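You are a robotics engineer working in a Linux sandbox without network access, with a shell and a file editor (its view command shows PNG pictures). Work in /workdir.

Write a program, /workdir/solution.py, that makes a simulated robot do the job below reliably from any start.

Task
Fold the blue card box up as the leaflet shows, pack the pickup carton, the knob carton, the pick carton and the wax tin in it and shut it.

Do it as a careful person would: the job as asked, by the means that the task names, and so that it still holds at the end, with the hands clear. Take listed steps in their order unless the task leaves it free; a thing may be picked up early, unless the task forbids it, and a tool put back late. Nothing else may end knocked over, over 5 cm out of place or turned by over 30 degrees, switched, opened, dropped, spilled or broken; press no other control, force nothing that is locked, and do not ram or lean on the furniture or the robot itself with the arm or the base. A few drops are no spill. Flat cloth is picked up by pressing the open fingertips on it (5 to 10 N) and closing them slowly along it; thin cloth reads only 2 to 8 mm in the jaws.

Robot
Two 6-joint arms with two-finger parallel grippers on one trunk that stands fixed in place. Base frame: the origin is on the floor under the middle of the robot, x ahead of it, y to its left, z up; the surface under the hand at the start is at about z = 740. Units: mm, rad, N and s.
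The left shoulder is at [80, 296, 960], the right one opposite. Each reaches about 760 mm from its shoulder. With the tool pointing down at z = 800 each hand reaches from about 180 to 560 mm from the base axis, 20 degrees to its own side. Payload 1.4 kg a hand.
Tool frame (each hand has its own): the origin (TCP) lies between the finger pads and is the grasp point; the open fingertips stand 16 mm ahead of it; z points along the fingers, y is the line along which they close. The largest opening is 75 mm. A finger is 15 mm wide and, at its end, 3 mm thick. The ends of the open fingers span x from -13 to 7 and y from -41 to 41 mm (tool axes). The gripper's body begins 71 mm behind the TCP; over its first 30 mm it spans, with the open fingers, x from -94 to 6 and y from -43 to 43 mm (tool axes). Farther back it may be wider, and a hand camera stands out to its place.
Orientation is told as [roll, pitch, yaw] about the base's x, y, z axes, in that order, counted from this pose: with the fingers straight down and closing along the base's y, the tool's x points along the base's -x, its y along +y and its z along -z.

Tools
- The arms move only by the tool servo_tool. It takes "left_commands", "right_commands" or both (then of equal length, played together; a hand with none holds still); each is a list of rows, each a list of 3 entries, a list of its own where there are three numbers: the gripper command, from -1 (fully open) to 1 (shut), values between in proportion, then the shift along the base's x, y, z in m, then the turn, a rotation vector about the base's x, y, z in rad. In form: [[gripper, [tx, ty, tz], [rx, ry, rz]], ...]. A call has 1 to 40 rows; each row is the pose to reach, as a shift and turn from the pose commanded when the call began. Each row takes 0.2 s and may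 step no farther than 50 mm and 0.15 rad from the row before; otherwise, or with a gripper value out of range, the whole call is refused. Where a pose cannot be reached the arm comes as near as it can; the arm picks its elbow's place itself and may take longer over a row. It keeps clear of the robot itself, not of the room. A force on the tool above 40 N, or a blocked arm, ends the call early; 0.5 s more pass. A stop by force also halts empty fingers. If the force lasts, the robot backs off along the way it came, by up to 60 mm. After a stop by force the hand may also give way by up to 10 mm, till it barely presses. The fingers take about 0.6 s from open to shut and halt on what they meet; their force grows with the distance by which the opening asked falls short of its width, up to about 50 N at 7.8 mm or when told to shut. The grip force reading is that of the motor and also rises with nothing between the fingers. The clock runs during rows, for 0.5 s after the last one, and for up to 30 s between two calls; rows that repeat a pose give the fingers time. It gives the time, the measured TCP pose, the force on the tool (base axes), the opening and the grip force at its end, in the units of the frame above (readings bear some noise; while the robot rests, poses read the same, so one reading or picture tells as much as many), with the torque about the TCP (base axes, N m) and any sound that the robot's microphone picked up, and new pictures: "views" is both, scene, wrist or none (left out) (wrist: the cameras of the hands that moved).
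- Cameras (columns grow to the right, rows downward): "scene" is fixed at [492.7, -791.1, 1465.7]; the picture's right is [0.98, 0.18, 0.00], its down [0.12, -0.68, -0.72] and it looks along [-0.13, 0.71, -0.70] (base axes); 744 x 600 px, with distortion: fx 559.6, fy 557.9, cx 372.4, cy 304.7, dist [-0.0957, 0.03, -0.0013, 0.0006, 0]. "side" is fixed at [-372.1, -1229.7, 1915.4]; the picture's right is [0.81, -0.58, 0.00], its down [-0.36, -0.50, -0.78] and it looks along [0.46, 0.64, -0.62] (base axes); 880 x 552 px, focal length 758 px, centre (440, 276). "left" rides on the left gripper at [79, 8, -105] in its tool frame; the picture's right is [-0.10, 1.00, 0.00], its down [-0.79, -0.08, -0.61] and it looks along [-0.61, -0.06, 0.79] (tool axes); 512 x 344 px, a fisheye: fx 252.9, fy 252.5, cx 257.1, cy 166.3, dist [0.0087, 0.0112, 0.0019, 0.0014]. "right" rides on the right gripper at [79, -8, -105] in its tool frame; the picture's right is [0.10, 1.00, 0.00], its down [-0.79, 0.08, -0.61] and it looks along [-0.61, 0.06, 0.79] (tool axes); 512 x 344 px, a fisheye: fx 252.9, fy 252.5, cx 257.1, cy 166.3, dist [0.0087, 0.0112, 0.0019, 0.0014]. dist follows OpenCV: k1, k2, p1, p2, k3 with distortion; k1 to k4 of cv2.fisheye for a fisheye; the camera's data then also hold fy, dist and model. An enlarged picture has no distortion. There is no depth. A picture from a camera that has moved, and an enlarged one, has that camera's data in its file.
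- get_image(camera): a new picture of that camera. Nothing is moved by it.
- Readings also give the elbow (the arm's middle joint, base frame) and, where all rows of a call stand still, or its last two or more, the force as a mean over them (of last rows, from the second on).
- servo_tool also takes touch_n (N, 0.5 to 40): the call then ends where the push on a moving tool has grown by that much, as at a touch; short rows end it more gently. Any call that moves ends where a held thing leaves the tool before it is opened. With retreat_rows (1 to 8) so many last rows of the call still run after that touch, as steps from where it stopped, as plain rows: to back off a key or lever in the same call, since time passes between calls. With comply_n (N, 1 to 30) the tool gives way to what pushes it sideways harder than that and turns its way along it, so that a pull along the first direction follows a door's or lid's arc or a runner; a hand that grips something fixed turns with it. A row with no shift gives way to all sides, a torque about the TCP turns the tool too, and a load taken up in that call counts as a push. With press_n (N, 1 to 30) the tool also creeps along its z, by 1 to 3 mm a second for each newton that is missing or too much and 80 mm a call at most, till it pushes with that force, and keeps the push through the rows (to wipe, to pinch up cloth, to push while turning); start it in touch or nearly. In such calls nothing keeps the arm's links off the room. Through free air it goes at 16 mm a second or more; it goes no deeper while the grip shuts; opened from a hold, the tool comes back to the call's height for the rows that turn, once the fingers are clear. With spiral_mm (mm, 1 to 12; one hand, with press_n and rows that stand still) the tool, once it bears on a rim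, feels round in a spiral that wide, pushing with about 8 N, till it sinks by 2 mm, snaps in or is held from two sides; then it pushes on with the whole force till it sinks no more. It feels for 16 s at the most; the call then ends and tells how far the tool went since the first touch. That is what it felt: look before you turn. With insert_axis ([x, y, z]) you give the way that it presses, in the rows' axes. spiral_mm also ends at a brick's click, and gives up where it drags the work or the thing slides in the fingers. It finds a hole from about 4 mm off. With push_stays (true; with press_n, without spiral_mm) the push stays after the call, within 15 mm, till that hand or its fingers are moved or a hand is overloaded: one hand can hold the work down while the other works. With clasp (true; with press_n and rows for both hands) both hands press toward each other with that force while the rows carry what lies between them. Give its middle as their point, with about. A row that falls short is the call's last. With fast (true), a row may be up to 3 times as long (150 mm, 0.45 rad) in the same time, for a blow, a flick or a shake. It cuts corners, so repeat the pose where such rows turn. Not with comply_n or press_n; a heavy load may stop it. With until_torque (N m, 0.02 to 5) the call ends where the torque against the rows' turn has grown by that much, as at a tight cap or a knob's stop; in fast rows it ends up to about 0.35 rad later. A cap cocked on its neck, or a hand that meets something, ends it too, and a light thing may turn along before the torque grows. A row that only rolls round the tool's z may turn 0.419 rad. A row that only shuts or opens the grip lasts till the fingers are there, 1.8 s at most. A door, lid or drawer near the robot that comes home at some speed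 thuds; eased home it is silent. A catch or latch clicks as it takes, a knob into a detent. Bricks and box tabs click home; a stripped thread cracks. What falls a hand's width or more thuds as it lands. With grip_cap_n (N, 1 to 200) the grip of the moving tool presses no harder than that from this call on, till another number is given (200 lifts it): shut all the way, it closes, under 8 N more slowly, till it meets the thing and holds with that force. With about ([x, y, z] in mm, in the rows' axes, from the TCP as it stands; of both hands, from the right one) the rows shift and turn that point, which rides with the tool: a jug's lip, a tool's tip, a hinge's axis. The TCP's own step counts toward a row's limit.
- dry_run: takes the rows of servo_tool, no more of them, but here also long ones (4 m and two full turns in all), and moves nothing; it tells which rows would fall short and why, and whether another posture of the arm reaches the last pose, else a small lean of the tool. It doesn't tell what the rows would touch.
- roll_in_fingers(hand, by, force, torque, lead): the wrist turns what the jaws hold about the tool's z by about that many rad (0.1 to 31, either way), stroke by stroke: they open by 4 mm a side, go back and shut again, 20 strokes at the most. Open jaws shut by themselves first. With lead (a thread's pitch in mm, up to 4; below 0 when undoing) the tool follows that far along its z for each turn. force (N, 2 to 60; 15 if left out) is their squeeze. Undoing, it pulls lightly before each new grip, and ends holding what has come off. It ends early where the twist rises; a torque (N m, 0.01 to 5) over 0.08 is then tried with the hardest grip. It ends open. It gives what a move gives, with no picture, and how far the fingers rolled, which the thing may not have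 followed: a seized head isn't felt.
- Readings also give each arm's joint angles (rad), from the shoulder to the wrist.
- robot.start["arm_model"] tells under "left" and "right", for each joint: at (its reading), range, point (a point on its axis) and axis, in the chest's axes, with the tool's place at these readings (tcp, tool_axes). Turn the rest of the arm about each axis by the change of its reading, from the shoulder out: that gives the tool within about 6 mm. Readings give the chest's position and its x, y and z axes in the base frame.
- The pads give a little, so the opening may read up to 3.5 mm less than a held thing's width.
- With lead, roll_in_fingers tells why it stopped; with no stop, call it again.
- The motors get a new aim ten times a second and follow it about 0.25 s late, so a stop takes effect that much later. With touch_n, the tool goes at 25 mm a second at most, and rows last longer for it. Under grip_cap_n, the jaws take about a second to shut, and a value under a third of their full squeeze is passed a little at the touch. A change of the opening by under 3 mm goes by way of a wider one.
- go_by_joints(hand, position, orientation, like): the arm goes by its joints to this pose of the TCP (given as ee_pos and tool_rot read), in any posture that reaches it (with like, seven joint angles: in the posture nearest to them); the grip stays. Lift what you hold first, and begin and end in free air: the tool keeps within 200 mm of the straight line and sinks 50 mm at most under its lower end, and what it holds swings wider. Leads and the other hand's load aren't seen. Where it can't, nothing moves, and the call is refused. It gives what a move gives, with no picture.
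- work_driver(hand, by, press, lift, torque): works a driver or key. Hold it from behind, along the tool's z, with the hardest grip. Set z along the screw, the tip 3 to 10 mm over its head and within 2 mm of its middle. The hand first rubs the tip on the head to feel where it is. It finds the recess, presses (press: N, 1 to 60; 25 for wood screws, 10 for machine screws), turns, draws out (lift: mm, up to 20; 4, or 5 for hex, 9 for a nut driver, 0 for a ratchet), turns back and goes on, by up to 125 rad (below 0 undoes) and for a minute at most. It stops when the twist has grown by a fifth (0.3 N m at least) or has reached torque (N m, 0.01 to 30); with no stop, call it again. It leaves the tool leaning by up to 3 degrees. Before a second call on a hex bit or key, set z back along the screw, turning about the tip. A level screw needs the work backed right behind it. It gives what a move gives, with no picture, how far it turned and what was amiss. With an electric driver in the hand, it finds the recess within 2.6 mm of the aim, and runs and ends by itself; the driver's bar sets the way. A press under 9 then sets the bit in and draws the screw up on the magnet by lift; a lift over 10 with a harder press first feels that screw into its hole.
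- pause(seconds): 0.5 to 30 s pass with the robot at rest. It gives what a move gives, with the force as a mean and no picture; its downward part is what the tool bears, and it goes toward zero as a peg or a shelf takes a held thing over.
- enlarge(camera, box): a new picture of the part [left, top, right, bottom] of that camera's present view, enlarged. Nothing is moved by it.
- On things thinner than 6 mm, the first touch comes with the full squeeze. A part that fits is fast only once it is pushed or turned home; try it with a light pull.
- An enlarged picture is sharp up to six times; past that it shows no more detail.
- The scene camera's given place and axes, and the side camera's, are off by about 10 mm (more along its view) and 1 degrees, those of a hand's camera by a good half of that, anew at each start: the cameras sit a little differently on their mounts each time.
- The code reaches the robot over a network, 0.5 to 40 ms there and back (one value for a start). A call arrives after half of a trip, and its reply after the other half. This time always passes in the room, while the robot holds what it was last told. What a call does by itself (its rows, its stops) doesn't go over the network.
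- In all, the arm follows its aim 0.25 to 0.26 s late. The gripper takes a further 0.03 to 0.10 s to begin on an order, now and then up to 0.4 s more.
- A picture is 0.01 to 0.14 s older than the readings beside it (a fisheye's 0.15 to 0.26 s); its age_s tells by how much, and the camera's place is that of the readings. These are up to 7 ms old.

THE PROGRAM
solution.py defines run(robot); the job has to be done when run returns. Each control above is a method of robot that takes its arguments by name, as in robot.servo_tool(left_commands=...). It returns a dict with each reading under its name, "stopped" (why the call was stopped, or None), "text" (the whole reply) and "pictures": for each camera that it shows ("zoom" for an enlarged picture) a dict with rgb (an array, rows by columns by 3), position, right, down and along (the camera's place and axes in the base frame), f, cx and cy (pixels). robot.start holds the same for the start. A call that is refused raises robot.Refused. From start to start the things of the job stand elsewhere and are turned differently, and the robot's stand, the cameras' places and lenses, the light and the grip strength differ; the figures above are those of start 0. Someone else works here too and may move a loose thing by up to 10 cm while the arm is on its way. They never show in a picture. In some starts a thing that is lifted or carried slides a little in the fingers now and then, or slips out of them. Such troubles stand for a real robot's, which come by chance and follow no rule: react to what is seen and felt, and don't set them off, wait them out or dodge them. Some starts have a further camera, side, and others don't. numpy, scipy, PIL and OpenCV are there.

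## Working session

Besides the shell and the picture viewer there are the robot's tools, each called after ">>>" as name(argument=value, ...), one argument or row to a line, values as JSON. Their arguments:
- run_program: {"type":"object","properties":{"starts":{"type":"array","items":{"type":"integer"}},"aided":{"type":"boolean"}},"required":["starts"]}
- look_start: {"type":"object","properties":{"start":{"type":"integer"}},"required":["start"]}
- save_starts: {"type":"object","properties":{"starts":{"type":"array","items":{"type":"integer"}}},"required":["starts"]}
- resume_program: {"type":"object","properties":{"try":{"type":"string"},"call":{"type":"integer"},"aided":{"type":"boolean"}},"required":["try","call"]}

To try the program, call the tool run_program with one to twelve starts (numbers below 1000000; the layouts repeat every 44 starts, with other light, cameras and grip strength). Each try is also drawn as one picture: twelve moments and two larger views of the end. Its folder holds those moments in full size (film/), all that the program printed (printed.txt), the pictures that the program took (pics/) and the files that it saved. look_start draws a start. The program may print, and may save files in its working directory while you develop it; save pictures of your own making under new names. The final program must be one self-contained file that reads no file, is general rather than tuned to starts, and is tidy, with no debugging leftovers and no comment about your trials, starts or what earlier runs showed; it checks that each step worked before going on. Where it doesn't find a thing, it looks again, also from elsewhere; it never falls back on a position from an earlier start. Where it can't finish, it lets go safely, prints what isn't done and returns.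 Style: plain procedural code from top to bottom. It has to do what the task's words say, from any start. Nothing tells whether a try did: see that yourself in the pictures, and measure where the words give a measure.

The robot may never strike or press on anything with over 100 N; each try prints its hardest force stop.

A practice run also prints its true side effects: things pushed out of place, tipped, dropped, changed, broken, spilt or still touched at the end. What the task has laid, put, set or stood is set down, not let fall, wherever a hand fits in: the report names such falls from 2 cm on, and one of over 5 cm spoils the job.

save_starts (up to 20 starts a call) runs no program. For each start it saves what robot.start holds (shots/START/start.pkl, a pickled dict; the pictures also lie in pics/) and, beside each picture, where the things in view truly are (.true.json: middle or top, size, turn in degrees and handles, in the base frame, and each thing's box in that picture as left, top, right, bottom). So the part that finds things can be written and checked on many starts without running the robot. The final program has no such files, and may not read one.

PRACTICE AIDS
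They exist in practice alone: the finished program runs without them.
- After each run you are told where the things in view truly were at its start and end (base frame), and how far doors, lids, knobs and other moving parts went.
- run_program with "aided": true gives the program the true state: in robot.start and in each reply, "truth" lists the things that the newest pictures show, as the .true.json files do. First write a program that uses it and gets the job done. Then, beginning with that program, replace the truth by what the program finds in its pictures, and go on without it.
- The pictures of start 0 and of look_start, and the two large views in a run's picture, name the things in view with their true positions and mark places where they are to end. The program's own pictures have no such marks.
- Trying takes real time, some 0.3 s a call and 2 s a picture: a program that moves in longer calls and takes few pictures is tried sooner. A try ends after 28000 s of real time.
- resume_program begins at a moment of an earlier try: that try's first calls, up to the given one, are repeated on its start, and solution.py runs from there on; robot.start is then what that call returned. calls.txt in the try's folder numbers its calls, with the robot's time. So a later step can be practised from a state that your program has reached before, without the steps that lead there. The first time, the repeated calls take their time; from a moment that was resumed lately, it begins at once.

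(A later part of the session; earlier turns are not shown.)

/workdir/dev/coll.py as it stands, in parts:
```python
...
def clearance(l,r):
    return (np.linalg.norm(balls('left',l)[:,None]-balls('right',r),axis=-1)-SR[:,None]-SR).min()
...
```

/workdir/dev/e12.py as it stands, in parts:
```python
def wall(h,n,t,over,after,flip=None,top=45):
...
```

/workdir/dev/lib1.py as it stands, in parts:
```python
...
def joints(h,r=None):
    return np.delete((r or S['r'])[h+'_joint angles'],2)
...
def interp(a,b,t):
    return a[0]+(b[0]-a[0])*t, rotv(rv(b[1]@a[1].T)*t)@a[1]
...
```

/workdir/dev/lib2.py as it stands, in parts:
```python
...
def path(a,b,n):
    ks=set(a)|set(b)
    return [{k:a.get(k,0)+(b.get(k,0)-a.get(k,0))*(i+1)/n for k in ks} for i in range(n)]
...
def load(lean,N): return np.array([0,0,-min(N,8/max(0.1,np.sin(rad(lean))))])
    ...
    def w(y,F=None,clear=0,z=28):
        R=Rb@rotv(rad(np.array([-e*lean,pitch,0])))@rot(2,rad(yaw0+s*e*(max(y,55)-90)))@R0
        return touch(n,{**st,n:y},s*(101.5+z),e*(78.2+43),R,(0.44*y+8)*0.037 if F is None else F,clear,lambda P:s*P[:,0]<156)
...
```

View /tmp/m.png

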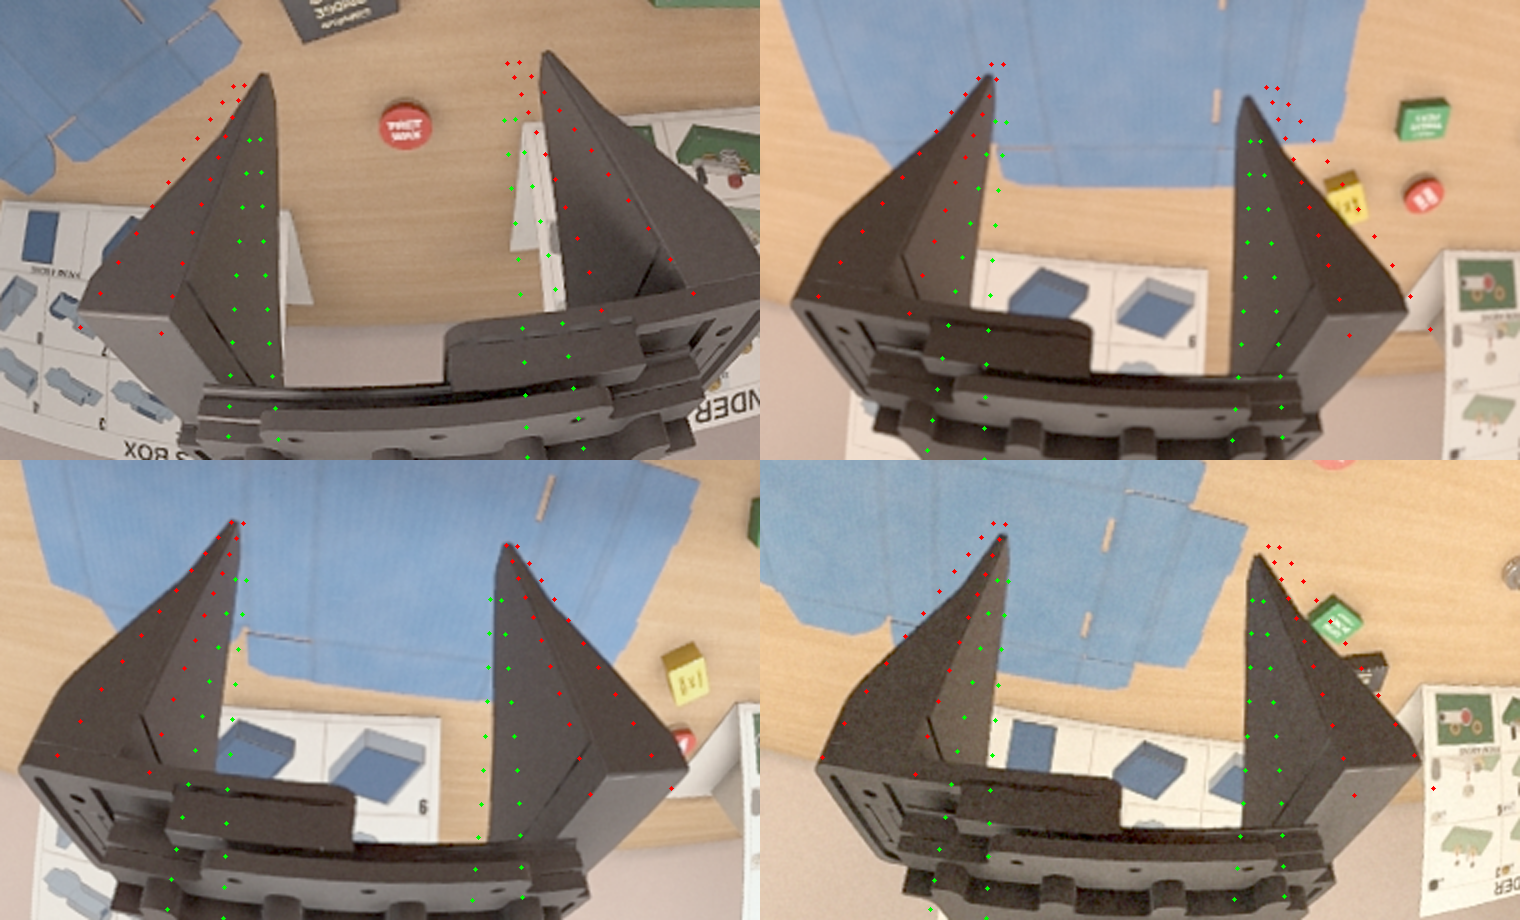

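```bash
mkdir -p /workdir/dev/src; cd /workdir/dev/src; cat > 1_arm.py <<'EOF'
"""Folds the blue card box up, packs the four spares in it and shuts it.

The box is tracked as a jointed model that is fitted to the hand cameras' pictures; the same
fit calibrates the arms. Each fold is planned for both hands (one holds, one folds), played
with the expected forces fed forward, and measured before the next one begins.
Lengths are in mm, forces in N, and angles in degrees except for the arms' joints.
"""
from collections import namedtuple
from itertools import product

import cv2
import numpy as np
from scipy import ndimage
from scipy.spatial.transform import Rotation

rad, deg, norm = np.radians, np.degrees, np.linalg.norm


class Setback(Exception):
    """A move went wrong; the step may be tried again."""


class Failure(Exception):
    """A step cannot be finished."""


# ---------------------------------------------------------------- the arms

SIDE = {'left': 1, 'right': -1}
OTHER = {'left': 'right', 'right': 'left'}
TABLE = 740.0
UP = np.array([0.0, 0.0, 1.0])
DOWNWARD = np.diag([-1.0, 1.0, -1.0])
TIP = np.array([-3.0, 0.0, 16.0])  # the shut fingertips, in the tool's axes
JOINT_REF = rad([0, 0, 90, 90, 90, 0])
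JOINT_MIN = np.array([-2.583, -1.535, 0.035, -1.535, 0.035, -2.059])
JOINT_MAX = np.array([3.019, 2.059, 3.054, 1.535, 3.106, 2.059])
JOINT_STIFFNESS = np.array([80, 80, 80, 10, 10, 10]) * 1000.0  # N mm a rad
JOINT_FRICTION = rad([0.3, 0.65, 0.5, 0.45, 0.35, 0.35])  # by how much a joint trails its aim

# A pose of the TCP, the opening, and the force and torque that the hand is to exert there.
Way = namedtuple('Way', 'p R gap load', defaults=(0.0, np.zeros(6)))


def spin(axis, angle):
    """Rotation matrices about the x, y or z axis (0, 1, 2); the angle is in rad."""
    c, s = np.cos(angle), np.sin(angle)
    i, j = (axis + 1) % 3, (axis + 2) % 3
    R = np.zeros(np.shape(angle) + (3, 3))
    R[..., axis, axis] = 1
    R[..., i, i] = R[..., j, j] = c
    R[..., j, i], R[..., i, j] = s, -s
    return R


def from_rotvec(vector):
    return Rotation.from_rotvec(vector).as_matrix()


def to_rotvec(R):
    return Rotation.from_matrix(R).as_rotvec()


def sin(angle):
    return np.sin(rad(angle))


def cos(angle):
    return np.cos(rad(angle))


def wrapped(angle, period=360):
    return (angle + period / 2) % period - period / 2


def links(hand, q):
    """Origin and axes of the upper arm, the forearm, both wrist links and the tool."""
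    s, d = SIDE[hand], np.asarray(q) - JOINT_REF
    R1 = spin(2, -s * d[..., 0])
    R2 = R1 @ spin(1, d[..., 1])
    R3 = R2 @ spin(1, d[..., 2])
    R4 = R3 @ spin(1, d[..., 3])
    R5 = R4 @ spin(0, s * d[..., 4])
    R6 = R5 @ spin(2, s * d[..., 5])
    shoulder = R1 @ [20, 0, 0] + [60, 300 * s, 960]
    elbow = shoulder + R2 @ [0, 0, 264]
    wrist = elbow + R3 @ [245, 0, 60]
    knuckle = wrist + R4 @ [0, 0, -74]
    return [(shoulder, R2), (elbow, R3), (wrist, R4), (knuckle, R5),
            (knuckle + R6 @ [-44, 0, -166.3], R6 @ DOWNWARD)]


def forward(hand, q):
    return links(hand, q)[-1]


def inverse(hand, p, R):
    """Joint angles for tool poses, and how far (rad) they are within the arm's range."""
    s, flange = SIDE[hand], R @ DOWNWARD
    knuckle = p + flange @ [44, 0, 166.3] - [60, 300 * s, 960]
    azimuth = np.arctan2(knuckle[..., 1], knuckle[..., 0])
    M = spin(2, -azimuth) @ flange
    pitch = np.arctan2(M[..., 0, 2], M[..., 2, 2])
    tilt = np.arcsin(np.clip(-M[..., 1, 2], -1, 1))
    roll = np.arctan2(M[..., 1, 0], M[..., 1, 1])
    x = np.hypot(knuckle[..., 0], knuckle[..., 1]) - 20 + 74 * np.sin(pitch)
    z = knuckle[..., 2] + 74 * np.cos(pitch)
    upper, fore = 264, np.hypot(245, 60)
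    stretch = (x * x + z * z - upper ** 2 - fore ** 2) / (2 * upper * fore)
    bend = np.arccos(np.clip(stretch, -1, 1))
    lift = np.arctan2(x, z) - np.arctan2(fore * np.sin(bend), upper + fore * np.cos(bend))
    elbow = bend - np.arctan2(245, 60)
    q = JOINT_REF + np.stack([-s * azimuth, lift, elbow, pitch - lift - elbow, s * tilt, s * roll], -1)
    return q, np.minimum(np.minimum(q - JOINT_MIN, JOINT_MAX - q).min(-1), 3 * (1 - stretch))


def joints_at(hand, pose):
    return inverse(hand, pose[0], pose[1])[0]


def joint_axes(hand, q):
    """Direction of each joint's axis and a point on it."""
    s = SIDE[hand]
    (shoulder, R2), (elbow, _), (wrist, R4), (knuckle, R5), _ = links(hand, q)
    return (np.array([-s * UP, R2[:, 1], R2[:, 1], R2[:, 1], s * R4[:, 0], s * R5[:, 2]]),
            np.array([[60, 300 * s, 960], shoulder, elbow, wrist, knuckle, knuckle]))


def joint_give(hand, q, load):
    """How far the soft joints give when the tool exerts this load."""
    if not load.any():
        return np.zeros(6)
    axes, points = joint_axes(hand, q)
    return (np.cross(axes, forward(hand, q)[0] - points) @ load[:3] + axes @ load[3:]) / JOINT_STIFFNESS


def fingertip(tip, R, gap=0.0, force=(0, 0, 0), finger=0, bearing=None):
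    """The way point with a finger's tip (-1, 1; 0 is between them) at `tip`.

    The force acts at that same finger unless `bearing` names another.
    """
    def lever(f):
        return R @ (TIP + [0, f * gap / 2, 0])
    torque = np.cross(lever(finger if bearing is None else bearing), force)
    return Way(tip - lever(finger), R, gap, np.r_[force, torque])


def shifted(way, by):
    """The same way point elsewhere and without its load."""
    return Way(way.p + by, way.R, way.gap)


EOF
cat > 2_box.py <<'EOF'
# ---------------------------------------------------------------- the box
# Blank coordinates (u, v, w) start at the floor's middle: v runs toward the front wall, w up.
# '+' marks the side that is farther from the robot. A box state is a dict of the floor's
# x, y and turn, and of each panel's fold angle.

HALF_CARD = 1.5
Panel = namedtuple('Panel', 'parent hinge outward width outline')


def mirrored(half):
    return half + [(-u, v) for u, v in half[::-1]]


def make_panels():
    panels = {
        'floor': (None, (0, 0), (0, 1), 0, mirrored([(101.5, -81.4), (101.5, 81.4)])),
        'front': ('floor', (0, 81.4), (0, 1), 53.1, mirrored([(101.5, 81.4), (101.5, 134.5)])),
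        'top': ('front', (0, 134.5), (0, 1), 6.6, mirrored([(98.5, 134.5), (98.5, 141.1)])),
        'inner': ('top', (0, 141.1), (0, 1), 50.9, mirrored([(98.5, 141.1), (96.5, 192)])),
        'back': ('floor', (0, -81.4), (0, -1), 53.1, mirrored([(101.5, -134.5), (101.5, -81.4)])),
        'lid': ('back', (0, -134.5), (0, -1), 153, mirrored([(97.1, -287.5), (97.1, -134.5)])),
        'flap': ('lid', (0, -287.5), (0, -1), 44.5, mirrored([(81, -332), (92, -287.5)]))}
    for s, mark in ((1, '+'), (-1, '-')):
        for name, parent, (u, v), (du, dv), width, outline in (
                ('side', 'floor', (101.5, 0), (1, 0), 53.5,
                 [(101.5, -78.2), (155, -78.2), (155, 78.2), (101.5, 78.2)]),
                ('front ear', 'side' + mark, (128, 78.2), (0, 1), 59.3,
                 [(103.5, 78.2), (153.5, 78.2), (153.5, 118), (143, 137.5), (103.5, 137.5)]),
                ('back ear', 'side' + mark, (128, -78.2), (0, -1), 59.3,
                 [(104.5, -137.5), (143, -137.5), (153.5, -118), (153.5, -78.2), (104.5, -78.2)]),
                ('wing', 'lid', (97.1, -222), (1, 0), 45.9,
                 [(97.1, -280), (143, -262), (143, -187), (131, -166), (117, -151), (105, -142),
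                  (97.1, -139.5)])):
            panels[name + mark] = (parent, (s * u, v), (s * du, dv), width, [(s * a, b) for a, b in outline][::s])
    return {name: Panel(*entry[:4], np.array(entry[4], float)) for name, entry in panels.items()}


PANELS = make_panels()
FOLDS = list(PANELS)[1:]
MIDDLE_OF_FLAP = -287.5  # v of the ridge between the lid and its flap


def hinge_axes(name):
    """In blank coordinates: along the hinge, outward over the panel, and up."""
    du, dv = PANELS[name].outward
    return np.array([[dv, du, 0], [-du, dv, 0], [0, 0, 1.0]])


def frame(box, name='floor'):
    """Rotation and shift that take a panel's blank coordinates to the base frame."""
    if name == 'floor':
        return spin(2, rad(box['turn'])), np.array([box['x'], box['y'], TABLE + HALF_CARD])
    R, t = frame(box, PANELS[name].parent)
    if not box[name]:
        return R, t
    axes, pivot = hinge_axes(name), np.r_[PANELS[name].hinge, 0]
    fold = axes @ spin(0, rad(box[name])) @ axes.T
    return R @ fold, t + R @ (pivot - fold @ pivot)


def point(box, name, u, v, w=0.0):
    R, t = frame(box, name)
    return R @ [u, v, w] + t


def over_floor(box, u, v, height):
    return point(box, 'floor', u, v, height - HALF_CARD)


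def hinge(box, name):
    """Middle of a panel's hinge and the axes that the panel has when it is unfolded."""
    R, t = frame(box, PANELS[name].parent)
    return R @ np.r_[PANELS[name].hinge, 0] + t, R @ hinge_axes(name)


def outline(box, name):
    R, t = frame(box, name)
    return PANELS[name].outline @ R[:, :2].T + t


def lineage(name):
    """The folds that move this panel."""
    return [] if name == 'floor' else [name] + lineage(PANELS[name].parent)


def carried_by(names):
    return [other for other in FOLDS if set(names) & set(lineage(other))]


def beyond_outline(name, uv):
    """Distance of blank points outside a panel's outline; negative inside."""
    corners = PANELS[name].outline
    edges = np.roll(corners, -1, 0) - corners
    normals = np.c_[edges[:, 1], -edges[:, 0]] / norm(edges, axis=1)[:, None]
    return (uv @ normals.T - (normals * corners).sum(1)).max(-1)


def states_between(a, b, count):
    return [{k: a[k] + (b[k] - a[k]) * s for k in a} for s in np.linspace(0, 1, count + 1)[1:]]


def leaning(box, yaw=0, lean_u=0, lean_v=0):
    """A downward tool, turned by yaw from the box's axes, its top leaning toward +u and +v."""
    return frame(box)[0] @ from_rotvec(rad([-lean_v, lean_u, 0])) @ spin(2, rad(yaw)) @ DOWNWARD


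EOF
sed -i 's/MIDDLE_OF_FLAP = -287.5  # v of the ridge between the lid and its flap/RIDGE = -287.5  # v of the crease between the lid and its flap/' 2_box.py
cat > 3_ways.py <<'EOF'
# ---------------------------------------------------------------- the moves, as way points

# The outline of the shut, wedge-shaped fingers in the tool's axes.
WEDGE = np.array([(x, y * (3.5 + 0.18 * d), TIP[2] - d)
                  for d in range(0, 46, 3) for x in (7, -3, -13 - 0.84 * d) for y in (-1, 1)])
SIDEWAYS_LIMIT = 8.0  # the soft wrist counts as blocked under much more side load than this


def bearable(lean, force):
    """The part of a downward force that a leaning tool can bear."""
    return min(force, SIDEWAYS_LIMIT / max(0.1, sin(lean)))


def across_hinge(box, name, grasp, out, up, lean, gap, finger, force=(0, 0), bearing=None):
    """A way point with the fingers closing across a hinge, in that hinge's axes.

    finger 1 is the outer one, -1 the inner one; a positive lean tips the hand inward;
    the force is given as (outward, up).
    """
    origin, axes = hinge(box, name)
    flip = grasp['flip']
    R = axes @ spin(0, rad(lean)) @ spin(1, rad(grasp['pitch'])) @ spin(2, np.pi * (flip < 0)) @ DOWNWARD
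    return fingertip(origin + axes @ [grasp['along'], out, up], R, gap, axes @ np.r_[0, force],
                     finger * flip, None if bearing is None else bearing * flip)


def against(box, name, u, v, R, force=0.0, clear=0.0, within=None, drag=0.0, face=-1):
    """Shut fingers against a panel's outer (-1) or inner (1) face, their tip over (u, v)."""
    Q, t = frame(box, name)
    wedge = (WEDGE - TIP) @ R.T @ Q + [u, v, 0]
    depth = (-face * wedge[within(wedge) if within else slice(None), 2]).max()
    return fingertip(Q @ [u, v, face * (HALF_CARD + clear + depth)] + t, R, 0, Q @ [0, drag, -face * force])


def lift_way(box, name, grasp):
    """The poses that bound a lift: astride the flat panel, and rolled inward."""
    width = PANELS[name].width
    return [across_hinge(box, name, grasp, width + 10, 45, 0, 75, 1),
            across_hinge(box, name, grasp, width + 10, -1, -3, 72, 1, (0, -15), 0),
            across_hinge(box, name, grasp, 3, 3, 18, width, -1, (-3, -19)),
            across_hinge(box, name, grasp, 3, 3, LIFT_ROLL, width, -1, (-3, -13)),
            across_hinge(box, name, grasp, 0, 55, LIFT_ROLL, width + 16, -1)]


LIFT_ROLL = 37


def push_way(box, name, grasp, over):
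    """The outer finger takes a raised panel's edge and bends it over to `over` degrees."""
    width, start = PANELS[name].width, np.clip(box[name], 3, 110)
    stiffness = {'side': 4.5, 'wing': 3.4, 'flap': 2.6}[name.rstrip('+-')]
    flatten = 7 if name.startswith('side') else 2
    overlap = np.clip(width * sin(start) - 2, 4, 13)

    def at(angle, effort=1.0, clear=0.0, up=0.0):
        c, s = cos(angle), sin(angle)
        moment = effort * stiffness * (0.38 * angle + 5.6)
        if angle < 90:
            out = width * c + HALF_CARD * s
            high = width * s - HALF_CARD * c - np.interp(angle, (75, 90), (overlap, overlap + 2))
            early = np.interp(angle, (30, 75), (1, 0))
            force = (-5 * effort * early - 1.3 * moment / width * (1 - early), 0.5 * moment / width * early)
        else:
            r = np.interp(angle, (90, 120, 160), (width - overlap - 2, width - 21, width - 15))
            out, high = r * c + HALF_CARD * s, r * s - HALF_CARD * c
            force = (-moment / r * s * np.interp(angle, (100, 160), (1, 0.6)),
                     moment / r * c - effort * np.interp(angle, (135, 160), (0, flatten)))
        return across_hinge(box, name, grasp, out + clear, high + up, np.interp(angle, (60, 90), (-8, 0)),
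                            np.interp(angle, (25, 80), (width + 14, 30)), 1, force)

    rest = 0.62 * (over - 9) - 12
    return ([at(start, 0, 9, 50), at(start, 0, 9, 4)],
            [at(start, 0, 8), at(start, 0), at(start, 0.5)] + [at(a) for a in np.linspace(start, over, 21)],
            [at(a, 0) for a in np.linspace(over, rest, 7)[1:]] + [at(rest, 0, 4, 50)])


def ear_way(box, name, grasp, over):
    """The shut fingers swing an ear round its upright hinge to `over` degrees."""
    s, end = (1 if name.endswith('+') else -1), PANELS[name].outward[1]

    def at(angle, effort=1.0, clear=0.0, height=28.0):
        R = leaning(box, grasp['yaw'] + s * end * (max(angle, 55) - 90), grasp['pitch'], end * grasp['lean'])
        return against({**box, name: angle}, name, s * (101.5 + height), end * 121.2, R,
                       effort * (0.0163 * angle + 0.3), clear, lambda wedge: s * wedge[:, 0] < 156)

    before, after = at(box[name], 0, 12), at(over - 55, 0, 6, 20)
    return ([shifted(before, 60 * UP), before],
            [at(a, height=np.interp(a, (80, 145), (32, 20))) for a in np.linspace(box[name], over, 13)],
            [at(a, 0, height=20) for a in np.linspace(over, over - 55, 5)[1:]] + [after, shifted(after, 65 * UP)])


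def nudge_way(box, name, grasp, to):
    """The shut fingers push a standing panel a little way in or out."""
    way_in = np.sign(to - box[name])
    r = PANELS[name].width - 15

    def at(angle, force=0.0, clear=0.0):
        off = way_in * (HALF_CARD + 5.5 + clear)
        return across_hinge(box, name, grasp, r * cos(angle) + off * sin(angle), r * sin(angle) - off * cos(angle),
                            0, 0, 0, (-way_in * force * sin(angle), way_in * force * cos(angle)))

    before, after = at(box[name], 0, 9), at(to - 14 * way_in, 0, 6)
    return ([shifted(before, 50 * UP), before],
            [at(a, f) for a, f in zip(np.linspace(box[name], to, 4), (0.5, 1.5, 2.5, 3))],
            [at(to - 6 * way_in), after, shifted(after, 50 * UP)])


# Rolling the front over: the angles of the front wall, its top and the inner wall's added
# bend; the hand's lean and opening; the forces across and along the inner wall; and how far
# from its hinge the finger bears.
ROLL = np.array([(0, 0, 0, 28, 0, 0, 0, 48), (20, 7, 12, 28, 0, 2, 0, 40), (45, 8, 14, 28, 0, 3, 0, 36),
                 (70, 8, 14, 28, 0, 3.5, 0, 28), (89, 10, 16, 28, 60, 6, 1, 17), (90, 30, 18, 25, 60, 10, 3.5, 18),
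                 (90, 60, 18, 18, 56, 10, 3.5, 22), (90, 80, 20, 8, 46, 10, 3, 26)], float)


def roll_states(box):
    rows = [[np.interp(x, range(len(ROLL)), column) for column in ROLL.T] for x in np.arange(0, 7.1, 0.5)]
    bend = min(box['inner'], 20)
    return [({**box, 'front': row[0], 'top': row[1], 'inner': bend + row[2]}, row[3:]) for row in rows]


def roll_way(box, grasp):
    """The fingers raise the front wall by the inner wall and turn that down over the ears."""
    way = []
    for state, (lean, gap, across, along, r) in roll_states(box):
        R = leaning(box, 0, grasp['pitch'], lean)
        if state['front'] < 89:
            tip = against(state, 'inner', 0, 141.1 + r, R, within=lambda wedge: wedge[:, 1] < 192.5).p + R @ TIP
        else:
            tip = point(state, 'inner', 0, 141.1 + r, -HALF_CARD)
        way.append(fingertip(tip, R, gap, frame(state, 'inner')[0] @ [0, along, across], -1))
    return way


def astride_front(box, grasp, height, gap, force=0.0):
    """The fingers on both sides of the doubled front wall."""
    return fingertip(point(box, 'floor', 0, 82.9, height), leaning(box, 0, grasp['pitch']), gap, -force * UP, 1, 0)


def pinch_wall(box, name, grasp, height, gap):
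    thick = name == 'front'
    return across_hinge(box, name, grasp, -3.3 * thick, height, 0, gap, 0)


def pinch_flap(box, gap, r=22.0, force=0.0):
    """The fingers on both sides of the flap, coming from its edge."""
    Q, t = frame(box, 'flap')
    R = np.c_[np.cross(Q[:, 2], Q[:, 1]), Q[:, 2], Q[:, 1]]
    return fingertip(Q @ [-40, RIDGE - r, 0] + t, R, gap, force * frame(box, 'lid')[0][:, 2])


def behind_lid(box, force=0.0, clear=0.0):
    """The shut fingers behind the lid, just under its ridge."""
    slope = box['back'] + box['lid']
    lean = np.interp(slope, (10, 60, 125, 156), (28, 22, 22, 34))
    R, ahead = leaning(box, 0, 0, -lean), frame(box)[0][:, 1]
    if slope + lean < 100:
        tip = point(box, 'lid', -35, RIDGE) + 20 * R[:, 2] - (9 + clear) * R[:, 1]
    else:
        tip = point(box, 'lid', -35, RIDGE + 20, -HALF_CARD - clear - 3.5 * abs(sin(slope + lean)))
    return fingertip(tip, R, 0, force * (frame(box, 'lid')[0][:, 2] + np.interp(slope, (20, 70), (1.2, 0)) * ahead))


def astride_ridge(box, on_lid=0.0, on_flap=0.0, lean=None, gap=None, above=0.0, clear=0.0):
    """One fingertip on the lid and, unless lean and gap are given, the other on the flap."""
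    inner = point(box, 'lid', 45, RIDGE + 25, -HALF_CARD - above)
    span = (point(box, 'flap', 45, RIDGE - 31, -HALF_CARD - clear) - inner) @ frame(box)[0]
    gap = norm(span) if gap is None else gap
    R = leaning(box, 0, 0, deg(np.arctan2(-span[2], span[1])) if lean is None else lean)
    way = fingertip(inner, R, gap, on_lid * frame(box, 'lid')[0][:, 2], -1)
    return way._replace(load=way.load + fingertip(inner, R, gap, on_flap * frame(box, 'flap')[0][:, 2], 1).load)


def behind_box(box, height, down=0.0, ahead=0.0):
    """The shut fingers on the table behind the back wall, as a stop for the box."""
    return fingertip(over_floor(box, 10, -88.5 - 0.16 * max(height, 0), height), leaning(box, 0, 0, -9), 0,
                     frame(box)[0] @ [0, ahead, -down])


EOF
cat > 4_plan.py <<'EOF'
# ---------------------------------------------------------------- clearances

# Balls that cover an arm: link, centre in its axes, radius, and the finger that it rides on.
ARM_BALLS = [(1, 60, 0, 60, 30, 0), (1, 131, 0, 55, 36, 0), (1, 190, 0, 60, 28, 0), (2, 4, 13, -2, 41, 0),
             (2, 1, -17, -1, 38, 0), (2, 71, 0, -79, 36, 0), (2, 67, 0, -48, 33, 0), (3, -10, 0, 2, 35, 0),
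             (3, 0, 0, -26, 31, 0), (4, -44, 0, -110, 30, 0), (4, 86, 0, -124, 15, 0), (4, 41, 0, -116, 7, 0)]
ARM_BALLS += [(4, x, y, -80, 11, 0) for x in (-5, -45, -85) for y in (-35, 35)]
FINGER_BALLS = [(4, x, f * r, TIP[2] - d, r, f) for f in (-1, 1) for d, r in ((12, 3), (28, 4.5), (48, 6.5), (70, 8.5))
                for x in (7 - r, -3 - 0.42 * d, r - 13 - 0.84 * d)]
BALLS = np.array(ARM_BALLS + FINGER_BALLS, float)
RADII = BALLS[:, 4]
BODY = len(ARM_BALLS)
PLATE = np.array([[-200, -480, 845], [160, 480, 905]])  # what the arms stand on
AMPLE = 22.0  # more clearance than this is no better

room = {'near': 0.0, 'far': 900.0}  # x of the table's near edge and of the leaflet's foot


def balls_at(hand, q, gap):
    parts = links(hand, q)
    centres = []
    for link in range(1, 5):
        origin, R = parts[link]
        own = BALLS[BALLS[:, 0] == link]
        local = own[:, 1:4] + np.multiply.outer(np.multiply.outer(gap, own[:, 5]), [0, 0.5, 0])
        centres.append(origin[..., None, :] + local @ np.swapaxes(R, -1, -2))
    return np.concatenate(centres, -2)


def off_room(balls):
    """Clearance from the robot's own stand, the table and the leaning leaflet."""
    plate = norm(np.maximum(np.maximum(PLATE[0] - balls, balls - PLATE[1]), 0), axis=-1) - RADII - 3
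    leaflet = 0.82 * (room['far'] + 0.7 * (balls[..., 2] - TABLE) - balls[..., 0]) - RADII
    table = balls[..., :BODY, 2] - RADII[:BODY] - TABLE
    return np.minimum(np.minimum(plate, leaflet).min(-1), table.min(-1))


def off_panels(balls, states, names=FOLDS):
    """Clearance from those of the named panels that are raised in these states."""
    least = np.full(balls.shape[:-2], 99.0)
    for state, name in product(states, names):
        if outline(state, name)[:, 2].max() > TABLE + 8:
            R, t = frame(state, name)
            local = (balls - t) @ R
            gaps = np.hypot(np.maximum(beyond_outline(name, local[..., :2]), 0), local[..., 2]) - RADII
            least = np.minimum(least, gaps.min(-1) - HALF_CARD)
    return least


def off_arm(balls, others):
    """Clearance from the other arm in all of the given poses."""
    others = others.reshape(-1, len(BALLS), 3)
    flat = others.reshape(-1, 3)
    squares = (balls * balls).sum(-1)[..., None] + (flat * flat).sum(-1) - 2 * balls @ flat.T
    return ((np.sqrt(np.maximum(squares, 0)) - np.tile(RADII, len(others))).min(-1) - RADII).min(-1) - 6


def off_limits(slack):
    """The joints' distance from their stops, as a clearance."""
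    return 4 * deg(slack) - 8


def sweep(hand, way):
    """The arm's balls along a way, and its least clearance from the room and the joints' stops."""
    q, slack = inverse(hand, np.array([w.p for w in way]), np.array([w.R for w in way]))
    balls = balls_at(hand, q, np.array([w.gap for w in way]))
    least = min(off_limits(slack).min(), off_room(balls).min())
    if least > -20:
        aims = q + [joint_give(hand, qi, w.load) for qi, w in zip(q, way)]
        least = min(least, off_limits(np.minimum(aims - JOINT_MIN, JOINT_MAX - aims).min()) + 8)
    return balls, least


# ---------------------------------------------------------------- choosing hands and grasps

HOLD_POSES = [(lean, from_rotvec(rad(lean) * np.array([cos(toward), sin(toward), 0])) @ spin(2, rad(yaw)) @ DOWNWARD)
              for lean, toward in [(0, 0)] + list(product((15, 28, 40), range(0, 360, 30)))
              for yaw in range(-180, 180, 30)]
# Places to hold the box down: u, v and a cost.
ON_FLOOR = [(u, v, abs(u) / 30) for u in (-60, -30, 0, 30, 60) for v in (-50, -20, 15, 50)]
ON_FRONT = [(u, v, v / 12) for u in (-60, -20, 20, 60) for v in (110, 165)]
ON_LID = [(u, v, abs(u) / 30) for u in (-60, -30, 0, 30, 60) for v in (-155, -185, -220)]

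Plan = namedtuple('Plan', 'score hand grasp balls hold')


def options(**choices):
    """All grasps that these choices give, the earlier choices being the preferred ones."""
    return [(1.5 * sum(rank for rank, _ in picks), {key: value for key, (_, value) in zip(choices, picks)})
            for picks in product(*map(enumerate, choices.values()))]


def plan_hold(hand, states, spots, others):
    """The best way for this hand to press the box down, clear of the folding and the other arm."""
    spots = [s for s in spots if over_floor(states[0], s[0], s[1], 0)[0] > room['near'] + 25]
    if not spots:
        return -99, None
    tips = np.array([over_floor(states[0], u, v, 2 * HALF_CARD) for u, v, _ in spots])
    spot, pose = np.divmod(np.arange(len(spots) * len(HOLD_POSES)), len(HOLD_POSES))
    R = np.array([R for _, R in HOLD_POSES])[pose]
    cost = (np.array([lean for lean, _ in HOLD_POSES])[pose] / 12) ** 2 + np.array(spots)[spot, 2]
    q, slack = inverse(hand, tips[spot] - R @ TIP, R)
    usable = np.flatnonzero(off_limits(slack) > 0)
    best = (-99, None)
    for chunk in np.array_split(usable[np.argsort(cost[usable])], 1 + len(usable) // 150):
        if not len(chunk) or best[0] > AMPLE - cost[chunk[0]]:
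            break
        balls = balls_at(hand, q[chunk], np.zeros(len(chunk)))
        least = np.min([off_limits(slack[chunk]), off_room(balls), off_arm(balls, others),
                        1.5 * off_panels(balls, states)], 0)
        score = np.minimum(least, AMPLE) - cost[chunk] * np.clip(least / AMPLE, 0, 0.9)
        k = chunk[score.argmax()]
        if score.max() > best[0]:
            best = (score.max(), (spots[spot[k]][:2], R[k]))
    return best


def plan(box, make_way, grasps, touched=(), states=None, spots=None):
    """The best grasp for a move and, if spots are given, how the other hand holds the box."""
    still = [name for name in FOLDS if name not in carried_by(touched)]
    rated = []
    for cost, grasp in grasps:
        balls, least = sweep(grasp['hand'], make_way(grasp))
        if least > -20:
            least = min(least, 1.5 * off_panels(balls, [box], still).min() + 6)
        score = min(least, AMPLE) - cost * np.clip(least / AMPLE, 0, 0.9)
        rated.append(Plan(score, grasp['hand'], grasp, balls, None))
    rated.sort(key=lambda option: -option.score)
    if spots is None:
        return rated[0]
    best = rated[0]._replace(score=-99)
    for option in rated[:10]:
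        if option.score <= best.score or best.score > 12:
            break
        score, hold = plan_hold(OTHER[option.hand], states, spots, option.balls)
        if min(score, option.score) > best.score:
            best = option._replace(score=min(score, option.score), hold=hold)
    return best


def plan_lift(box, name):
    def on_table(grasp):
        return lift_way(box, name, grasp)[1].p[0] > room['near'] + 12 + 36 * (name in ('side-', 'wing-'))
    reach = 12 if name.startswith('wing') else 35
    grasps = options(hand=('right', 'left'), flip=(1, -1), along=(0, -reach, reach), pitch=(3, -3))
    grasps = [option for option in grasps if on_table(option[1])]
    return plan(box, lambda grasp: lift_way(box, name, grasp), grasps, [name]) if grasps else None


def fold_way(box, name, grasp, over):
    if over < box[name] + 25:
        return nudge_way(box, name, grasp, over)
    return (ear_way if 'ear' in name else push_way)(box, name, grasp, over)


def plan_fold(box, name, over):
    if 'ear' in name:
        grasps = options(hand=('left', 'right'), yaw=(0, 180), lean=(20, 35), pitch=(0, -15, 15, -30, 30))
    else:
        reach = 15 if name.startswith('wing') else 45
        grasps = options(hand=('right', 'left'), flip=(1, -1), along=(0, -reach, reach), pitch=(0, -12, 12, -22, 22))
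    if 'lid' in lineage(name):
        spots = ON_LID
    else:
        spots = ON_FLOOR + (ON_FRONT if name.startswith('side') and box['inner'] < 5 else [])

    def key_poses(grasp):
        before, during, after = fold_way(box, name, grasp, over)
        return before + during[3::4] + [during[-1], after[-1]]
    states = [{**box, name: angle} for angle in np.linspace(box[name], over, 5)]
    return plan(box, key_poses, grasps, [name], states, spots)


def plan_roll(box):
    def key_poses(grasp):
        return roll_way(box, grasp)[::2] + [astride_front(box, grasp, height, 38) for height in (7, 70)]
    states = [state for state, _ in roll_states(box)[::2]]
    return plan(box, key_poses, options(hand=('left',), pitch=(0, -6, 6)), ['front', 'side+', 'side-'], states,
                [spot for spot in ON_FLOOR if abs(spot[0]) < 40 and spot[1] < 0])


def plan_carry(box, goal):
    walls = [name for name in ('front', 'side-', 'side+') if box[name] > 70]
    grasps = options(hand=('right', 'left'), wall=walls, flip=(1, -1), along=(0, -40, 40), pitch=(0, -15, 15, -28, 28))

    def key_poses(grasp):
        return [pinch_wall(state, grasp['wall'], grasp, height, 36) for state in (box, goal) for height in (25, 80)]
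    return plan(box, key_poses, grasps, FOLDS)


EOF
cat > /workdir/dev/stations.py <<'EOF'
import glob,time,sys
exec(''.join(open(f).read() for f in sorted(glob.glob('/workdir/dev/src/[1-4]_*.py'))))
flat=dict(x=0,y=0,turn=0,**{n:0. for n in FOLDS})
walls={'side+':89,'side-':89}
front={**walls,'front ear+':90,'front ear-':90,'front':90,'top':92,'inner':87}
ears={**front,'back ear+':90,'back ear-':90}
def sc(p): return '  --' if p is None else f'{p.score:3.0f}{p.hand[0]}'
def closing(b):
    b={**b,**ears,'wing+':90,'wing-':90,'flap':60}
    st=lambda bw,l,**k:{**b,'back':bw,'lid':l,**k}
    up=[pinch_flap(st(a,a/12,flap=68-a/4),30,r,1.2) for a,r in((0,75),(0,22),(30,22),(58,22),(24,75))]
    push=[behind_lid(st(*a),1.5) for a in((17,0),(45,6),(75,12),(90,40))]+[behind_lid(st(17,0),0,35)]
    hold=[fingertip(over_floor(b,-4,10,27),leaning(b,0,0,40),0,-11*UP)]
    take=[astride_ridge(st(90,66),1,lean=42,gap=75)]; r66=[behind_lid(st(90,66),1.5)]
    tuck=[astride_ridge(st(90,66),1,clear=7),astride_ridge(st(90,68,flap=103),1,3),astride_ridge(st(90,90),8,lean=8,gap=58)]
    stop=[behind_box(b,-1,12),behind_box(b,70)]
    o=[sweep('right',up)[1]]
    for l,r in((hold,push),(take,r66),(tuck,stop)):
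        bl,ml=sweep('left',l); br,mr=sweep('right',r); o+=[ml,mr,off_arm(bl,br).min()]
    return ' '.join(f'{min(x,99):3.0f}' for x in o)
if __name__=='__main__':
  stage=sys.argv[1]; e=int(sys.argv[2]); room.update(near=e,far=e+425)
  for x,y,t in eval(sys.argv[3]):
    b={**flat,'x':x,'y':y,'turn':t}; t0=time.time()
    if stage=='A':
        o=[plan_lift({**b,'side-':89},'side+'),plan_fold({**b,'side-':89,'side+':17},'side+',160),plan_fold({**b,'side+':89,'side-':17},'side-',160),plan_lift({**b,**walls},'inner'),
           plan_fold({**b,**walls},'front ear+',145),plan_fold({**b,**walls},'front ear-',145),plan_fold({**b,**walls,'side+':80},'side+',95),plan_fold({**b,**walls,'side-':80},'side-',95),plan_roll({**b,**walls,'inner':15,'front ear+':84,'front ear-':84})]
    if stage=='B':
        b.update(front)
        o=[plan_fold(b,'back ear+',150),plan_fold(b,'back ear-',150)]; b.update(ears)
        o+=[plan_lift(b,'wing+'),plan_fold({**b,'wing+':17},'wing+',156),plan_lift(b,'wing-'),plan_fold({**b,'wing+':90,'wing-':17},'wing-',156)]; b.update({'wing+':90,'wing-':90})
        o+=[plan_lift(b,'flap'),plan_fold({**b,'flap':17},'flap',103)]
    print(x,y,t,closing(b) if stage=='C' else ' '.join(map(sc,o)),f'{time.time()-t0:.0f}s' if stage!='C' else '',flush=True)
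EOF
cd /workdir; export OMP_NUM_THREADS=1 OPENBLAS_NUM_THREADS=1; (python3 dev/stations.py A 190 "product((340,375),(-190,-150,-110,-60),(-10,10))" > /tmp/a.txt &) ; python3 dev/stations.py C 190 "product((340,380),(-140,-100,-60,-20),(-10,10))"; python3 dev/stations.py B 190 "product((350,385),(-100,-50,0),(-10,10))"; cat /tmp/a.txt
```

```text
340 -140 -10 -18  67 -18  48  99  62  33 -118  65  76 
340 -140 10  69  53  65  48  94  71  33  42  77  58 
340 -100 -10 -18  67 -18  48  99  62  33  16  65  64 
340 -100 10  53  53  77  48  94  71  33  74  77  62 
340 -60 -10 -18  67 -18  48  99  62  33  58  65  60 
340 -60 10  37  53  82  48  94  71  33  95  77  61 
340 -20 -10 -18  67 -18  48  99  62  33  80  65  54 
340 -20 10  20  53  82  48  94  71  33  99  77  60 
380 -140 -10  14  67  16  48  99  92  33 -277  77  90 
380 -140 10  53  67  52  48  99  99  33 -64  77  64 
380 -100 -10  14  67  15  48  99  92  33 -132  77  75 
380 -100 10  48  67  66  48  99  99  33  36  77  66 
380 -60 -10   1  67  15  48  99  92  33  -9  77  63 
380 -60 10  31  67  76  48  99  99  33  67  77  66 
380 -20 -10 -14  67  15  48  99  92  33  45  77  57 
380 -20 10  12  67  82  48  99  99  33  86  77  65 
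350 -100 -10  17r  -6r  22r  17r   -- -14r  21r  20r 1s
350 -100 10  17r  12r  22r  16r  22r  15r  21r  17r 2s
350 -50 -10  17r  -6r  22r  20r   -- -14r  21r  21r 2s
350 -50 10  17r  12r  22r  19r  22r  17r  21r  21r 3s
350 0 -10  17r  -6r  22r  20r   -- -14r  21r  21r 2s
350 0 10  17r  12r  22r  20r  22r  14r  21r  21r 3s
385 -100 -10  17r  12r  22r  19r   --   5r  21r  19r 2s
385 -100 10  17r  17r  22r  11r  22r  12r  21r  12r 2s
385 -50 -10  17r  12r  22r  20r   --   5r  21r  21r 3s
385 -50 10  17r  17r  22r  11r  22r  17r  21r  19r 2s
385 0 -10  17r  12r  22r  20r   --   5r  21r  21r 5s
385 0 10  17r  17r  22r -26r  22r  14r  21r  21r 2s
340 -190 -10  22r  16r   2r  22r  18l  14l  21r  12r -21l 1s
340 -190 10  22r  20r   2r  22r  12r -11r  21r  17r  16l 1s
340 -150 -10  21r  20r   2r  22r  19l  14l  21r  12r  21l 1s
340 -150 10  22r  20r   2r  22r  19l -11l  22r  17r  21l 1s
340 -110 -10  21r  20r   2r  22r  19l  17l  21r  14r  21l 2s
340 -110 10  22r  20r   2r  22r  19l -11l  22r  17r  21l 1s
340 -60 -10  21r  21r   2r  21r  19l  17l  21r  14r  21l 2s
340 -60 10  22r  19r   2r  22r  19l -11l  22r  17r  21l 1s
375 -190 -10  22r  19r  12r  22r  18l  19l  21r  17r -99l 1s
375 -190 10  22r  20r  17r  22r  19l  10l  21r  20r -40l 1s
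375 -150 -10  21r  19r  12r  22r  18l  19l  21r  20r  21l 1s
375 -150 10  22r  19r  20r  22r  19l  10l  22r  20r  21l 1s
375 -110 -10  21r  18r  12r  21r  19l  19l  21r  19r  21l 1s
375 -110 10  22r  19r  19r  22r  19l  10l  22r  20r  21l 1s
375 -60 -10  21r  18r  12r  18l  19l  19l  20r  18r  21l 2s
375 -60 10  22r  19r  17r  21r  19l  10l  22r  20r  21l 1s
```

```bash
cd /workdir; export OMP_NUM_THREADS=1 OPENBLAS_NUM_THREADS=1; cat > /tmp/t.py <<'EOF'
import sys; sys.path.insert(0,'/workdir/dev')
from stations import *
rng=np.random.default_rng(int(sys.argv[1])); bad=0; N=60
for i in range(N):
    e=rng.choice([140,190,240,290]); room.update(near=e,far=e+425)
    while 1:
        b={**flat,'x':e+rng.uniform(140,240),'y':rng.uniform(-250,-40),'turn':rng.uniform(-40,32)}
        c=np.vstack([outline(b,n) for n in PANELS])
        if c[:,0].min()>e-10 and c[:,0].max()<e+420: break
        if rng.random()<0.02: break
    o=[]
    for n in('side+','side-'):
        l=plan_lift(b,n); f=plan_fold({**b,n:17},n,160); o+=[l,f]
    s=max(min(-99 if l is None else l.score,f.score) for l,f in(o[:2],o[2:]))
    if s<10: print(e,round(b['x']),round(b['y']),round(b['turn']),*map(sc,o),[f.hold and f.hold[0] for f in o[1::2]])
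EOF
(python3 /tmp/t.py 1 > /tmp/a.txt &); python3 /tmp/t.py 2; sleep 3; cat /tmp/a.txt
```

```text
290 497 -161 6 -320r -99r -25r  12r [None, (20, 110)]
290 513 -145 10 -468r -99l -50r  12r [None, (20, 110)]
240 419 -46 3   1r  -8r   5r  19r [(-30, 15), (60, 50)]
290 480 -53 14 -286l -97l -45r  13r [(0, -50), (30, 50)]
290 487 -120 -4 -200r -99r  -4r  12r [None, (20, 110)]
290 474 -187 4 -164r -99r  -2r  12r [None, (-20, 110)]
290 439 -151 2  19r -71r   --  16r [(-30, 50), (30, 50)]
290 445 -168 1  11r -87r   --  15r [(0, 50), (60, 50)]
290 500 -190 -5 -224r -99r  -9r  12r [None, (-20, 110)]
290 497 -96 -21 -49r -10r -11r  12r [(0, 15), (-20, 110)]
290 479 -199 -2 -135r -99r   2r  12r [None, (-20, 110)]
290 496 -54 -15 -172r -79r -42r  12r [(-30, 50), (-20, 110)]
290 468 -168 12 -197r -99l  -7r  15r [None, (60, 50)]
290 502 -134 6 -371r -99r -32r  12r [None, (-20, 110)]
240 465 -89 8 -234r -99l -10r  16r [None, (30, 50)]
290 495 -107 14 -440r -99l -45r  12r [None, (60, 110)]
290 520 -207 -24 -118r -98r -17r   8r [(-30, 50), (-60, 165)]
240 446 -65 -8   5r  14r   7r  12r [(0, 50), (60, 110)]
290 482 -121 20 -365l -99l -33r  12r [None, (60, 110)]
290 467 -73 10 -290r -99l -19r  12r [None, (60, 110)]
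240 477 -126 -17   4r  13r   7r  14r [(0, 50), (30, 50)]
290 516 -112 3 -450r -99r -45r  12r [None, (-20, 110)]
240 439 -44 6 -152r -37l   2r  19r [(0, -50), (60, 50)]
290 505 -191 -5 -252r -99r -13r  12r [None, (-20, 110)]
240 472 -242 -2 -101r -99r   5r  12r [None, (0, 50)]
290 456 -74 -3 -80r -81r   --  16r [(0, 50), (30, 50)]
290 489 -245 8 -228r -99r -11r  12r [None, (-20, 110)]
240 423 -68 6 -18r -38l   5r  19r [(0, -50), (60, 50)]
290 456 -90 10 -207r -99l   --  12r [None, (60, 50)]
240 438 -46 16 -71l -71l -12r  16r [(0, -50), (30, 50)]
240 459 -91 3 -148r -99r   2r  16r [None, (30, 50)]
290 469 -201 21 -145r -99l  -0r  12r [None, (60, 110)]
240 479 -91 -14 -47r   5r  -6r  12r [(-30, 50), (-20, 110)]
240 441 -69 13 -138l -67l  -4r  15r [(0, -50), (60, 50)]
240 475 -83 8 -307r -99l -21r  16r [None, (30, 50)]
290 499 -217 -12 -143r -99r   2r  12r [None, (0, 50)]
290 492 -197 -11 -113r -99r   6r  17r [None, (0, 50)]
240 475 -114 2 -198r -99r  -5r  15r [None, (60, 50)]
240 477 -214 4 -172r -99r  -4r  12r [None, (-20, 110)]
290 509 -108 -10 -258r -99r -29r  12r [None, (-20, 110)]
290 467 -181 12 -173r -99r  -4r  12r [None, (-20, 110)]
290 503 -164 -5 -247r -99r -12r  15r [None, (0, 50)]
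290 483 -158 3 -221r -99r -10r  12r [None, (-20, 110)]
290 509 -174 -1 -319r -99r -24r  12r [None, (-20, 110)]
240 467 -58 5 -265r -99l -13r  12r [None, (60, 110)]
190 422 -54 2  -2r -18r   5r  19r [(-30, 15), (60, 50)]
240 464 -204 3 -94r -99r   6r  12r [None, (-20, 110)]
```

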